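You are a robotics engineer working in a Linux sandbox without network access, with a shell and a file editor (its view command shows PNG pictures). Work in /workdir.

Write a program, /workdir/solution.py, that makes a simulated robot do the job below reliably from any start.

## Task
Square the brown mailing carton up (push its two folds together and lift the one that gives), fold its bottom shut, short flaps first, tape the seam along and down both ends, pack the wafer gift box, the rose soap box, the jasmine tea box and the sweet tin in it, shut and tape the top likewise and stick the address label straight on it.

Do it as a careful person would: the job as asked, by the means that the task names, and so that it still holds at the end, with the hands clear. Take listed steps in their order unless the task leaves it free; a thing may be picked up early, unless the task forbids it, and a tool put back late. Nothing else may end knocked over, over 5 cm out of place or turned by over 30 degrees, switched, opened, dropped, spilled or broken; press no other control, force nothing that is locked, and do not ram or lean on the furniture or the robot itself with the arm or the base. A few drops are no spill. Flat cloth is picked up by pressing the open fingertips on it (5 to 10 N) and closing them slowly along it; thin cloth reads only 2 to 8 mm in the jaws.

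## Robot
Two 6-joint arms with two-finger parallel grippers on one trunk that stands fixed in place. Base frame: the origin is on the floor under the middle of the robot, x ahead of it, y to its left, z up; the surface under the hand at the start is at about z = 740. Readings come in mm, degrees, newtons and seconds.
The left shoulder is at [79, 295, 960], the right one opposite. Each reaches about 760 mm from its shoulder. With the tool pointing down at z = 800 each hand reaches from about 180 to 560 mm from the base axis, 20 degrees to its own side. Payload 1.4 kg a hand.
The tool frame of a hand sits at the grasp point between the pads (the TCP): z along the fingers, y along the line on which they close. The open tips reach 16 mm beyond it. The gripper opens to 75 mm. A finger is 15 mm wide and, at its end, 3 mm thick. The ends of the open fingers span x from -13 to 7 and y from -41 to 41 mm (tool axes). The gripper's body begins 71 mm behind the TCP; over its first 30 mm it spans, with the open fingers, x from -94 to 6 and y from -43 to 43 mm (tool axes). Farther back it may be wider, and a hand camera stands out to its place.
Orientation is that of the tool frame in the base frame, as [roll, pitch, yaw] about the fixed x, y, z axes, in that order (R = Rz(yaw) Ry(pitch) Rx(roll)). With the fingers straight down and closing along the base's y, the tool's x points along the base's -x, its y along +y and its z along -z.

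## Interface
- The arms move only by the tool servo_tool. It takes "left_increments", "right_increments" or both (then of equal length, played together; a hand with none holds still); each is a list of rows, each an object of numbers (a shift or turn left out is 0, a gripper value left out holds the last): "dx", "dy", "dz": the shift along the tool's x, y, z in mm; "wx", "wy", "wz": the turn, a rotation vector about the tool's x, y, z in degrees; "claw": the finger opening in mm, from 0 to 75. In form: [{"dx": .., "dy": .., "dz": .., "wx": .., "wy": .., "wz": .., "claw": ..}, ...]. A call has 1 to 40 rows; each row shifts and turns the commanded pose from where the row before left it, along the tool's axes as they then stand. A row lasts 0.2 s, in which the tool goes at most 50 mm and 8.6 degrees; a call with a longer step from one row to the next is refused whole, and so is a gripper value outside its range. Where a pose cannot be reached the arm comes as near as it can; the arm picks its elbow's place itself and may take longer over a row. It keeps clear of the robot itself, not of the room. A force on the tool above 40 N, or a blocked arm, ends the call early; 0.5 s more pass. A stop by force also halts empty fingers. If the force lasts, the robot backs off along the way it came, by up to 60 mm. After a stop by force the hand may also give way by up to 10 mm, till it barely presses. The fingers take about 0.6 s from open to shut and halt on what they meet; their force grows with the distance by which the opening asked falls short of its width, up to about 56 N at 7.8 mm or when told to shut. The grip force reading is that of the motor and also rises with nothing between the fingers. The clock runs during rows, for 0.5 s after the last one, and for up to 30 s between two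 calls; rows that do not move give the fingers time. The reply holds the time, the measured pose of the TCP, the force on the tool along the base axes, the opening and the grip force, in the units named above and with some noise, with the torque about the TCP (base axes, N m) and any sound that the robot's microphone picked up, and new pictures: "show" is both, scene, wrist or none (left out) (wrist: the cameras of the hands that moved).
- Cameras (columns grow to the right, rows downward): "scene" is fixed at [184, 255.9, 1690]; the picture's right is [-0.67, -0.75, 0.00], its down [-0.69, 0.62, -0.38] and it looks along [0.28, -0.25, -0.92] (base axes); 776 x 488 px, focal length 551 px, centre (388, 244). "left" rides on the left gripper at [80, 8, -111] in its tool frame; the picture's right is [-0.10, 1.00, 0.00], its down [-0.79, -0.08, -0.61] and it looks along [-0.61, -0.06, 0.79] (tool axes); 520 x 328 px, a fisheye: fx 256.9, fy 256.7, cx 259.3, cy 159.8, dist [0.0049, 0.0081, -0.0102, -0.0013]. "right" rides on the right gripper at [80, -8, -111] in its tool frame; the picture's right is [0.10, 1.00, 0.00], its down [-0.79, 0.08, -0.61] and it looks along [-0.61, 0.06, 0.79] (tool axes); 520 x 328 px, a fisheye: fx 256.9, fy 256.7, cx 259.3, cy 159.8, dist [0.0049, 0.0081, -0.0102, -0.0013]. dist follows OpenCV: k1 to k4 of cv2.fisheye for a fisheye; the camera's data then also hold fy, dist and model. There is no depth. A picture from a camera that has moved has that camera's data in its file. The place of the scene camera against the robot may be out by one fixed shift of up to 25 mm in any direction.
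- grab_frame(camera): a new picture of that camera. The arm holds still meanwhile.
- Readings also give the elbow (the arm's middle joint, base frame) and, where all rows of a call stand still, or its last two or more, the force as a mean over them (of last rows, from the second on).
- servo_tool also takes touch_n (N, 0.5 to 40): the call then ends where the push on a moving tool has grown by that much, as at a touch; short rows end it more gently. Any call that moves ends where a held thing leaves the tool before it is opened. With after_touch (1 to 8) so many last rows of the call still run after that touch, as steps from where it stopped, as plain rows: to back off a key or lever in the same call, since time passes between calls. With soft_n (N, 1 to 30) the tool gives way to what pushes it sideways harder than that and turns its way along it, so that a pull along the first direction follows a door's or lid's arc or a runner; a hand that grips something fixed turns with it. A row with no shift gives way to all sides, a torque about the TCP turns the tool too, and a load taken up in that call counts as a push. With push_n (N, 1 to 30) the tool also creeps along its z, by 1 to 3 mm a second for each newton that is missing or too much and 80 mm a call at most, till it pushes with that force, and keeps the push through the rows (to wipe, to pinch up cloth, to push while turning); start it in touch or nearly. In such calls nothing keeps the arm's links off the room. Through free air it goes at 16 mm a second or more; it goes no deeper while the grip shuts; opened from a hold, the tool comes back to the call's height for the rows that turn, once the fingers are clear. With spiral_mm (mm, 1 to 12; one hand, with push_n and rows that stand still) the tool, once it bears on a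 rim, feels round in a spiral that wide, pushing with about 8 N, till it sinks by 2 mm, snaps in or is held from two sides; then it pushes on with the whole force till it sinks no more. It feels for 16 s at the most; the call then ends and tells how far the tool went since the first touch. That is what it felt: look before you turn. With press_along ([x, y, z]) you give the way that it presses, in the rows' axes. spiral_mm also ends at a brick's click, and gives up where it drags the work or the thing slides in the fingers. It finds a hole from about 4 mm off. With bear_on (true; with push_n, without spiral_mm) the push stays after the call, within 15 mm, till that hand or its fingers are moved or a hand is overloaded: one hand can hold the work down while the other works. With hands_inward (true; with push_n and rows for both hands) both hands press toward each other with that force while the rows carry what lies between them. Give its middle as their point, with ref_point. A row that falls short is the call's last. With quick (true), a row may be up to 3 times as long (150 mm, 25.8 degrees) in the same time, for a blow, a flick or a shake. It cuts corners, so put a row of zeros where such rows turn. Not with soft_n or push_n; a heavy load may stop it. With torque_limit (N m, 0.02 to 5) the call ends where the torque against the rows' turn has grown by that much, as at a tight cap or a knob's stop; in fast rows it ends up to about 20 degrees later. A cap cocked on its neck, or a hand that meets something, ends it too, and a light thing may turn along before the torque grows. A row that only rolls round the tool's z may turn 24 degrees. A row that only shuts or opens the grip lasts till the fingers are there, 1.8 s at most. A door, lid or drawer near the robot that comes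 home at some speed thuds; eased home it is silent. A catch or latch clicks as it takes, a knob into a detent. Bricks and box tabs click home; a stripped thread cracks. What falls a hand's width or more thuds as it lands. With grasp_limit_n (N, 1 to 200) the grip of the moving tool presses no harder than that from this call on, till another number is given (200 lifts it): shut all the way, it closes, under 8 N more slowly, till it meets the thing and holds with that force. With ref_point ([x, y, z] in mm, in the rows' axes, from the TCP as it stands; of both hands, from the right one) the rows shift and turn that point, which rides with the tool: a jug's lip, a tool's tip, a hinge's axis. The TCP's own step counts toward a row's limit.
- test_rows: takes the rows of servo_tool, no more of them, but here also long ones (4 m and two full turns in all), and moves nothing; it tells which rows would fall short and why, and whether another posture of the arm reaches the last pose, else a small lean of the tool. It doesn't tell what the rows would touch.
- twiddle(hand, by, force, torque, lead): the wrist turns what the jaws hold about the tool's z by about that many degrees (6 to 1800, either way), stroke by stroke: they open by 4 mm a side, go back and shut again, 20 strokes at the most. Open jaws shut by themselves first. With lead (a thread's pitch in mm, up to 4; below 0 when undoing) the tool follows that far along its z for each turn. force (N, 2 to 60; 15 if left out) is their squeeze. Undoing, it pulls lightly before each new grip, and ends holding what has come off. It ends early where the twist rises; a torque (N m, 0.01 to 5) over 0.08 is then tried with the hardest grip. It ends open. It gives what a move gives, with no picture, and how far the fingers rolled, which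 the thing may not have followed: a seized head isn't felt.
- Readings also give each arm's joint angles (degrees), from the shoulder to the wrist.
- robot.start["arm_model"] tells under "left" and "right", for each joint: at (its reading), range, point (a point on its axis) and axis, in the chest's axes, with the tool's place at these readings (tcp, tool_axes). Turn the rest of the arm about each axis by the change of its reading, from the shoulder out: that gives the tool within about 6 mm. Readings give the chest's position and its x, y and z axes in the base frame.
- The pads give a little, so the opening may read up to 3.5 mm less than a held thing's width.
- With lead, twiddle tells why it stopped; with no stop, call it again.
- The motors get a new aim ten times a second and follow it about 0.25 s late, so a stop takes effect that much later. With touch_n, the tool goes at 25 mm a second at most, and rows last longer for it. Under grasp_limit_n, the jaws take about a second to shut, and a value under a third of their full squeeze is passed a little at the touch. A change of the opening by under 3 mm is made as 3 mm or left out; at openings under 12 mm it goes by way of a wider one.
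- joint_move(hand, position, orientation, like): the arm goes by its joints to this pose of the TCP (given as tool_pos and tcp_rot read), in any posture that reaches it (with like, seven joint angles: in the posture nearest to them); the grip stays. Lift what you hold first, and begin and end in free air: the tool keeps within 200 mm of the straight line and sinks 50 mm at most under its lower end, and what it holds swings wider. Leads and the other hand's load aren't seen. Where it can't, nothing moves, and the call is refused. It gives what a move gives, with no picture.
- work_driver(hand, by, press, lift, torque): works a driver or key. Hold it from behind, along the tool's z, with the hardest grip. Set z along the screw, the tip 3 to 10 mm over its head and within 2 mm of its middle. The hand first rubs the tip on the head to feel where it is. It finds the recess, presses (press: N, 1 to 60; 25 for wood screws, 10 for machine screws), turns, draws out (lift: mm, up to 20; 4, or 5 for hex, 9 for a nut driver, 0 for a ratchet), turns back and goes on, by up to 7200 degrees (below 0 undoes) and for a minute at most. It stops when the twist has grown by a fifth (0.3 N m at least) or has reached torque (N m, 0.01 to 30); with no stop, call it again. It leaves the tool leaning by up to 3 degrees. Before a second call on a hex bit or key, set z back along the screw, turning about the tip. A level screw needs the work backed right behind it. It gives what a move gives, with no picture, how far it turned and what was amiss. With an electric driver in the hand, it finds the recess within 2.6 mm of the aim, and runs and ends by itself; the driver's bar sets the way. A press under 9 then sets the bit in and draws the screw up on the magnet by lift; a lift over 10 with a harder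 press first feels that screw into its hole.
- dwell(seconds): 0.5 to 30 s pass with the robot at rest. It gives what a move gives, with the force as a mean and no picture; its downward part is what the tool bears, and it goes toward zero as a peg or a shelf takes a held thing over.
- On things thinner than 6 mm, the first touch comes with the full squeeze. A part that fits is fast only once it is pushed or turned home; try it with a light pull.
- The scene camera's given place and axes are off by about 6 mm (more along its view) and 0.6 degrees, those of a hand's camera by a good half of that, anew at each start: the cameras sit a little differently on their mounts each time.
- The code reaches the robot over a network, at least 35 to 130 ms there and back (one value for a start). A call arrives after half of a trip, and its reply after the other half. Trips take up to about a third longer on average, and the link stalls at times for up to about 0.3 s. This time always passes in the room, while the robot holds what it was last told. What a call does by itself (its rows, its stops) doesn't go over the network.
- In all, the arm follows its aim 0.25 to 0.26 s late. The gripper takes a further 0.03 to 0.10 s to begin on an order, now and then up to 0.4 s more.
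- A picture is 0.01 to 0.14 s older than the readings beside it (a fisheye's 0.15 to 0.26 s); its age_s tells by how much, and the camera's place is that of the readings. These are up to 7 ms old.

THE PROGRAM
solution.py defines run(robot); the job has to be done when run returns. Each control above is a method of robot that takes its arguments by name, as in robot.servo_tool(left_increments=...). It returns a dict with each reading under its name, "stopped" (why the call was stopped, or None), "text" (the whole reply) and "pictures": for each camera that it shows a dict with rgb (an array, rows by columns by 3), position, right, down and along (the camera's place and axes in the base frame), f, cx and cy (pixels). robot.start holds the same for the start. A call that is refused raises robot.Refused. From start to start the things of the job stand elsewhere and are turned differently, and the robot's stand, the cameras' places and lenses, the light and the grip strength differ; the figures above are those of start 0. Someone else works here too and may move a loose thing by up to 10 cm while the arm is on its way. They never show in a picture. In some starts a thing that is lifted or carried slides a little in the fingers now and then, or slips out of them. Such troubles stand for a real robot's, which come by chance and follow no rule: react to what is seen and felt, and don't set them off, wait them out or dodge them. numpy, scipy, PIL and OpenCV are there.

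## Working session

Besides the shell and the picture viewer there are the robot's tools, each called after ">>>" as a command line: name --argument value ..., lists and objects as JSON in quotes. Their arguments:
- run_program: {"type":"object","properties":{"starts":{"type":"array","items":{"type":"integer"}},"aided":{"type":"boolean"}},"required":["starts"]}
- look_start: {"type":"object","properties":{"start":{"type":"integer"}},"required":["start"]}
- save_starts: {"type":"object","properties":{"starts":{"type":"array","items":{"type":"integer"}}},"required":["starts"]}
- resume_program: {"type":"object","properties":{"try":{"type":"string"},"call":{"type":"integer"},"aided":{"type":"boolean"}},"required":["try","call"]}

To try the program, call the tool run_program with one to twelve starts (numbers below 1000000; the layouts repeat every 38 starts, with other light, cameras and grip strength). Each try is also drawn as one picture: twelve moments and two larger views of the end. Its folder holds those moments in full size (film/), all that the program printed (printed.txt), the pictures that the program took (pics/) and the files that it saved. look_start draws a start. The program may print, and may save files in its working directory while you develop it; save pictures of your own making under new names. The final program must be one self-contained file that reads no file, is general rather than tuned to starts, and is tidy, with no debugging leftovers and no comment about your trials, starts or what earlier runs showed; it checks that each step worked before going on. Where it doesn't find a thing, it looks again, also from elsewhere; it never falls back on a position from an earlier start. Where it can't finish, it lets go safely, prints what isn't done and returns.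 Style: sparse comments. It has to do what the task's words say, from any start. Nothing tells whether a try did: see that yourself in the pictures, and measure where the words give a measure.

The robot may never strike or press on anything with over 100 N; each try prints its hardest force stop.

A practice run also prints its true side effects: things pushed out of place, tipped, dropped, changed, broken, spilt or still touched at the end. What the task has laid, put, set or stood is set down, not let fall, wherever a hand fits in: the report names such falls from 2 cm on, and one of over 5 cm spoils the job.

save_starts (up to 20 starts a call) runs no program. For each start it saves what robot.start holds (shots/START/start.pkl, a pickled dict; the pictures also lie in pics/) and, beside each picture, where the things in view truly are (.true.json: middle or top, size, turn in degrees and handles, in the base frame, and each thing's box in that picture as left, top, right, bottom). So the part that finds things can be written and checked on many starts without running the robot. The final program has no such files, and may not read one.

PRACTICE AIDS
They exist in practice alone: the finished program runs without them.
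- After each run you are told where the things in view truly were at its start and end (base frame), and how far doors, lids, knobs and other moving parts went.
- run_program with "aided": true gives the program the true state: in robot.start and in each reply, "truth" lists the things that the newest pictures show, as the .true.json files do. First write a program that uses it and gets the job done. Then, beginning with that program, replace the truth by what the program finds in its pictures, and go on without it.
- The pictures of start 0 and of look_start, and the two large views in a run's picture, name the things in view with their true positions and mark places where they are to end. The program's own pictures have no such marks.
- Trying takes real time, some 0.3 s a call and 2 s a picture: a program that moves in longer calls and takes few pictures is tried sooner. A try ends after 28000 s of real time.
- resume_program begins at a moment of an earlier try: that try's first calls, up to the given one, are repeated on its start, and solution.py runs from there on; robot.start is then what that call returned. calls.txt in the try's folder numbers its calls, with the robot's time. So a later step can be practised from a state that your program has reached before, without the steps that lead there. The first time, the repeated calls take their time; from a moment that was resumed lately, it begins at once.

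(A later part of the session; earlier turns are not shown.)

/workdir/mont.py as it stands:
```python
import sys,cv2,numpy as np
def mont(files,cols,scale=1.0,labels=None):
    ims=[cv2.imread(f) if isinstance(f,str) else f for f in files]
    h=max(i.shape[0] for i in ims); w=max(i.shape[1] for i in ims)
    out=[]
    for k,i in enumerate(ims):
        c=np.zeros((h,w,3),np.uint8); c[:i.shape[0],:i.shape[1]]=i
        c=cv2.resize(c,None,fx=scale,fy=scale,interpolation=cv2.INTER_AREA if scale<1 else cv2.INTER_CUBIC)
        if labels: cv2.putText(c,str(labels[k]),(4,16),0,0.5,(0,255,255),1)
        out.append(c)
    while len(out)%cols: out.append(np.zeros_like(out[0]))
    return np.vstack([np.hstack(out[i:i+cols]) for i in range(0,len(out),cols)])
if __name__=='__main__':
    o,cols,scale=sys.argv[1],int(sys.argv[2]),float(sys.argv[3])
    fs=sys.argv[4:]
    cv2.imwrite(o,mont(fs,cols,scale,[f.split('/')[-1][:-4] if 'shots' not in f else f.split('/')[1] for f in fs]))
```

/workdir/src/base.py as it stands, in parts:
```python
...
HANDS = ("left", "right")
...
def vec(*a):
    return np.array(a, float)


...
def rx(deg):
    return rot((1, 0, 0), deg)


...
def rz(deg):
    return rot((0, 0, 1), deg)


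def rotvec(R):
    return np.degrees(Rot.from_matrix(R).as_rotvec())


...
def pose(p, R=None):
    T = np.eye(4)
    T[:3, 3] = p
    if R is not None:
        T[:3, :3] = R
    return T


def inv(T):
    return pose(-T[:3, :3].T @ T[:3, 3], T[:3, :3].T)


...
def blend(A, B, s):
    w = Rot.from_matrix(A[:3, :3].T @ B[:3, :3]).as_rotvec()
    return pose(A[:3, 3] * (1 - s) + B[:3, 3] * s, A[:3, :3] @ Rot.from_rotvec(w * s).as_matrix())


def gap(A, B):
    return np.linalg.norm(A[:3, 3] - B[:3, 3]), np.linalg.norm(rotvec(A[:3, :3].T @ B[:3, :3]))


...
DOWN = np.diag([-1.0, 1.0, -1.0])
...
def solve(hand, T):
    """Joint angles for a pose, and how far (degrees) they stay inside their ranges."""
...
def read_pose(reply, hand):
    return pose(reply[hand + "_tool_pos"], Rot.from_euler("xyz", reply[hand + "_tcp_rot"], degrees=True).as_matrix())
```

```bash
cd /workdir; ls runs/003_start0 runs/003_start0/pics runs/003_start0/film; cat runs/003_start0/calls.txt; head -c 3500 runs/003_start0/printed.txt; python3 - <<'EOF'
import pickle
L=pickle.load(open('/workdir/runs/003_start0/log.pkl','rb'))
for r in L[10:]:
    print([l for l in r['text'].split('\n') if not l.startswith(('left_','right_','chest'))][:6])
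print(L[3].keys())
EOF
```

```text
runs/003_start0:
calls.txt
film
film.png
log.pkl
pics
printed.txt
solution.py

runs/003_start0/film:
00_0s.png
01_6s.png
02_6s.png
03_13s.png
04_19s.png
05_19s.png
06_24s.png
07_24s.png
08_26s.png
09_27s.png
10_27s.png
11_27s.png

runs/003_start0/pics:
000_left.json
000_left.png
000_right.json
000_right.png
000_scene.json
000_scene.png
004_left.json
004_left.png
004_right.json
004_right.png
004_scene.json
004_scene.png
005_left.json
005_left.png
005_right.json
005_right.png
006_left.json
006_left.png
006_right.json
006_right.png
007_left.json
007_left.png
007_right.json
007_right.png
009_left.json
009_left.png
009_right.json
009_right.png
012_right.json
012_right.png
013_right.json
013_right.png
016_left.json
016_left.png
016_right.json
016_right.png
016_scene.json
016_scene.png
017_left.json
017_left.png
017_right.json
017_right.png
017_scene.json
017_scene.png
1 1.1 s servo_tool
2 2.3 s servo_tool
3 3.5 s servo_tool
4 6.2 s servo_tool
5 8.2 s servo_tool
6 9.6 s servo_tool
7 12.7 s servo_tool
8 15.5 s servo_tool
9 18.6 s servo_tool
10 22.1 s servo_tool
11 23.6 s servo_tool
12 24.9 s servo_tool
13 25.8 s servo_tool
14 26.6 s servo_tool
['Refused', 'start']
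left t 1.1 err [0.2 0.1 0. ] [-0.  -0.   0.1] [0.4, 0.1, 0.6] None [-0.1  0.1 -0.  -0.1 -0.  -0.1] real 1.4
right t 1.1 err [0. 0. 0.] [0. 0. 0.] [-0.8, 0.0, 0.3] None [-0.1 -0.   0.   0.  -0.   0. ] real 1.4
left t 2.3 err [0.2 0.1 0. ] [-0.  -0.   0.1] [0.4, 0.5, 0.5] None [-0.1  0.1 -0.  -0.1 -0.  -0.1] real 1.4
right t 2.3 err [0. 0. 0.] [0. 0. 0.] [-0.2, -0.1, -0.2] None [-0.1 -0.   0.   0.  -0.   0. ] real 1.4
left t 3.5 err [0.2 0.1 0. ] [-0.  -0.   0.1] [-0.3, 0.8, -1.3] None [-0.1  0.1 -0.  -0.1 -0.  -0.1] real 1.4
right t 3.5 err [0. 0. 0.] [0. 0. 0.] [-0.8, 0.7, 0.5] None [-0.1 -0.   0.   0.  -0.   0. ] real 1.4
t: 3.5
left_tool_pos: [322.9, 229.1, 954.6]
left_tcp_rot: [179.7, 0.1, -179.9]
left_contact_force: [-0.3, 0.8, -1.3]
left_mean force: [0.14, -0.08, 0.36]
left_torque: [-0.02, -0.01, -0.03]
left_opening: 75.0
left_gripper_force: 0.0
left_joint angles: [13.1, 9.5, 0.0, 100.0, 70.5, 90.3, 13.2]
left_elbow: [122.0, 284.9, 1219.9]
right_tool_pos: [322.4, -90.9, 954.1]
right_tcp_rot: [179.8, 0.4, -179.9]
right_contact_force: [-0.8, 0.7, 0.5]
right_mean force: [-0.22, 0.02, 0.13]
right_torque: [0.02, 0.0, -0.05]
right_opening: 75.0
right_gripper_force: 0.1
right_joint angles: [34.4, 21.6, 0.0, 84.6, 73.3, 90.1, 34.2]
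right_elbow: [157.0, -234.1, 1205.0]
left joints allow a turn about the tool's z of: [140.0, -110.0]
right joints allow a turn about the tool's z of: [80.0, -160.0]
chest position: [0.1, 0.1, 960.0]
chest axes: [[1.0, 0.0, 0.0], [0.0, 1.0, 0.0], [0.0, 0.0, 1.0]]
left t 6.2 err [-1.1 -0.3 -0.4] [0.4 0.1 0.2] [-0.5, -0.7, -0.4] None [ 0. -0. -0. -0. -0.  0.] real 5.3
right t 6.2 err [ 0.6 -2.8 -2. ] [-0.2  0.  -0. ] [-1.1, -0.5, -0.5] None [-0.  0.  0.  0. -0. -0.] real 5.3
left t 8.2 err [0.6 3.  0.9] [-0.1  0.2 -0. ] [-0.1, 0.2, 1.0] None [-0.  -0.  -0.  -0.1 -0.  -0. ] real 4.1
right t 8.2 err [ 3.1 -3.6  1.4] [-0.2 -0.5 -0.1] [-1.6, -0.8, -0.8] None [-0.  0.  0.  0. -0. -0.] real 4.1
left t 9.6 err [ 5.7 -0.8  2.5] [-0.2  2.8  0.1] [2.2, -0.3, 0.4] None [ 0.   0.   0.  -0.1  0.  -0. ] real 2.9
right t 9.6 err [ 0.9 -3.2  1.5] [-0.  -0.2 -0.1] [-8.4, 1.3, -0.3] None [ 0.   0.1 -0.2  0.1 -0.   0. ] real 2.9
left t 12.7 err [ 4.7  0.9 -0.8] [-0.2  1.8  0.4] [-1.5, 1.7, 0.3] None [ 0.  -0.   0.1 -0.1  0.1 -0.1] real 6.0
right t 12.7 err [-1.8  0.5 -4.3] [ 0.   0.3 -0.4] [2.3, 0.4, -0.8] None [-0.1 -0.1  0.4 -0.2  0.   0. ] real 6.0
left t 15.5 err [ 2.2  1.2 -2.2] [0.  2.1 0.4] [-0.4, 0.7, 0.3] None [-0. -0. -0. -0.  0. -0.] real 4.8
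right t 15.5 err [-0.5  0.4 -3. ] [-0.1  0.4 -0.2] [2.2, -0.3, -0.1] None [ 0.   0.  -0.1 -0.   0.   0. ] real 4.8
right t 18.6 err [ 0.  -1.6  0.8] [ 0.  -0.2  0.3] [-1.4, -0.3, 0.3] None [ 0.1 -0.   0.1 -0.   0.1 -0. ] real 4.1
right t 22.1 err [ 0.1  0.2 -4.1] [0.1 0.3 0.2] [3.7, -0.5, 0.3] None [-0.   0.  -0.1  0.   0.  -0. ] real 5.1
right t 23.6 err [ 1.4 -3.2  1.6] [ 0.  -0.7  0. ] [-3.5, 0.5, -0.3] None [ 0.   0.1 -0.2  0.1 -0.   0. ] real 2.8
right t 24.9 err [ 20.3  -6.5 -54.5] [  2.5  -5.5 -63.5] [0.0, 1.4, 0.0] None [ 0.1 -0.3  0.6 -0.3  0.   0. ] real 1.9
left t 25.8 err [ -87.6 -137.4  -94. ] [ -1.3   2.  -64. ] [-1.6, 0.4, -0.5] None [-0.   0.  -0.1  0.1  0.  -0. ] real 3.0
right t 25.8 err [  18.7 -241.6  -57.3] [ 16.9  23.9 -70.4] [-5.1, 0.6, -0.2] None [-0.  -0.1  0.2 -0.2 -0.  -0. ] real 3.0
left t 26.6 err [ 114.7 -217.3 -137.7] [ -1.5   2.1 -71.8] [4.5, -1.6, -0.2] None [-0.   0.   0.1 -0.1  0.   0.1] real 2.9
right t 26.6 err [ -13.2 -264.9 -['t: 23.6', "right joints allow a turn about the tool's z of: [40.0, -20.0]"]
['t: 24.9', 'right hand out of reach, approached as far as the arm can: row 3 (row 3: joint 4 at its end (1 is at the shoulder); short by 3.0 mm and 3.0 degrees)', "right joints allow a turn about the tool's z of: [60.0, 0.0]"]
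['t: 25.8', 'right hand out of reach, approached as far as the arm can: row 1 (row 1: joint 4 at its end (1 is at the shoulder); short by 18.0 mm and 2.0 degrees)', "left joints allow a turn about the tool's z of: [70.0, -170.0]", "right joints allow a turn about the tool's z of: [60.0, 0.0]"]
['t: 26.6', 'right hand out of reach, approached as far as the arm can: row 1 (row 1: joint 4 at its end (1 is at the shoulder); short by 8.0 mm and 1.0 degrees)', "left joints allow a turn about the tool's z of: [60.0, -180.0]", "right joints allow a turn about the tool's z of: [60.0, 0.0]"]
dict_keys(['stopped', 'text', 't', 'left_tool_pos', 'left_tcp_rot', 'left_contact_force', 'left_mean force', 'left_torque', 'left_opening', 'left_gripper_force', 'left_joint angles', 'left_elbow', 'right_tool_pos', 'right_tcp_rot', 'right_contact_force', 'right_mean force', 'right_torque', 'right_opening', 'right_gripper_force', 'right_joint angles', 'right_elbow', "left joints allow a turn about the tool's z of", "right joints allow a turn about the tool's z of", 'chest position', 'chest axes', 'truth', 'pictures', 'cmd'])
```

View /workdir/runs/003_start0/film.png

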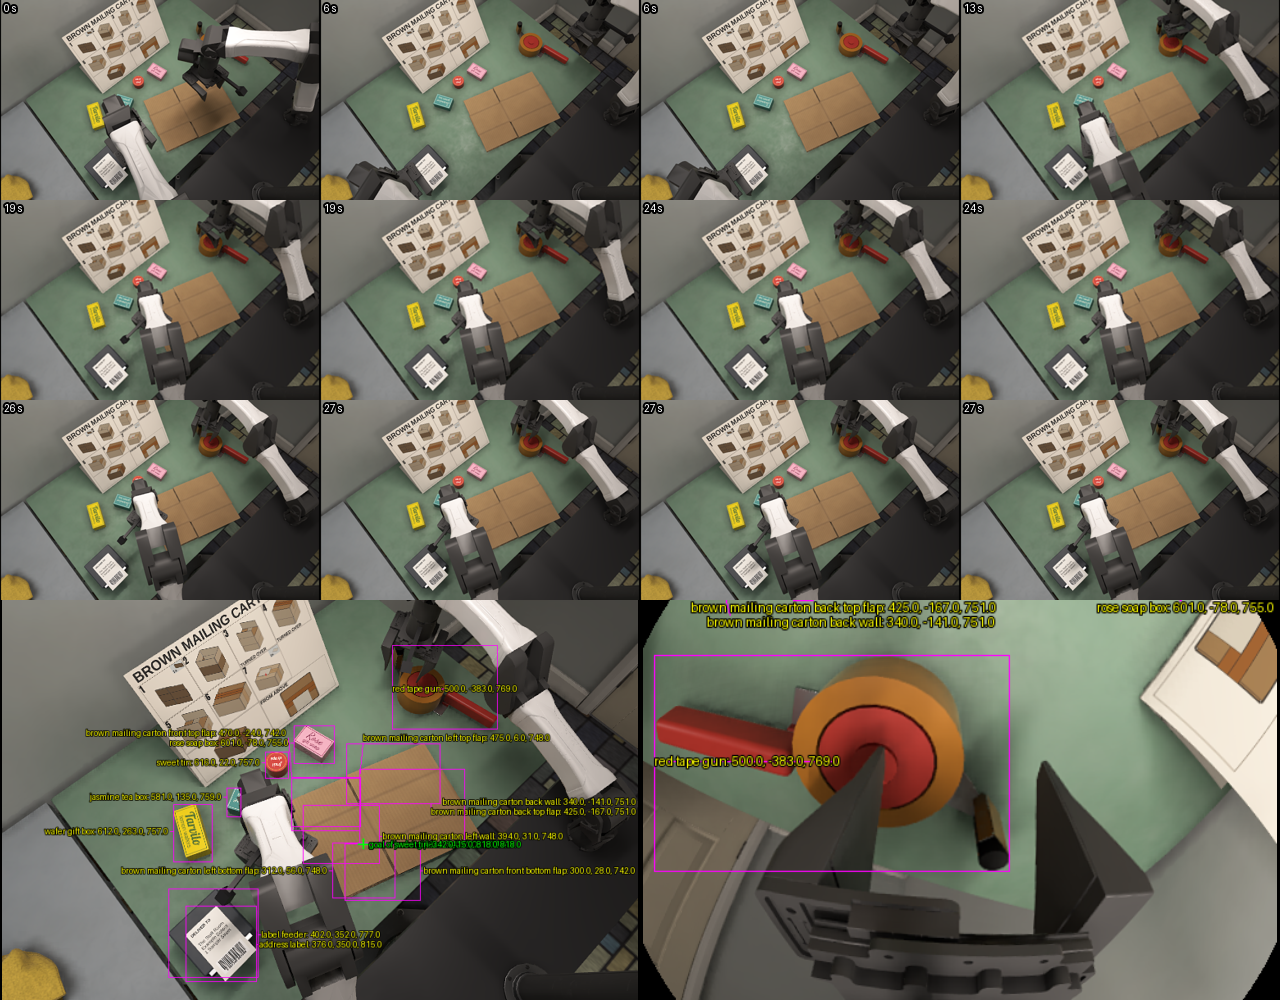

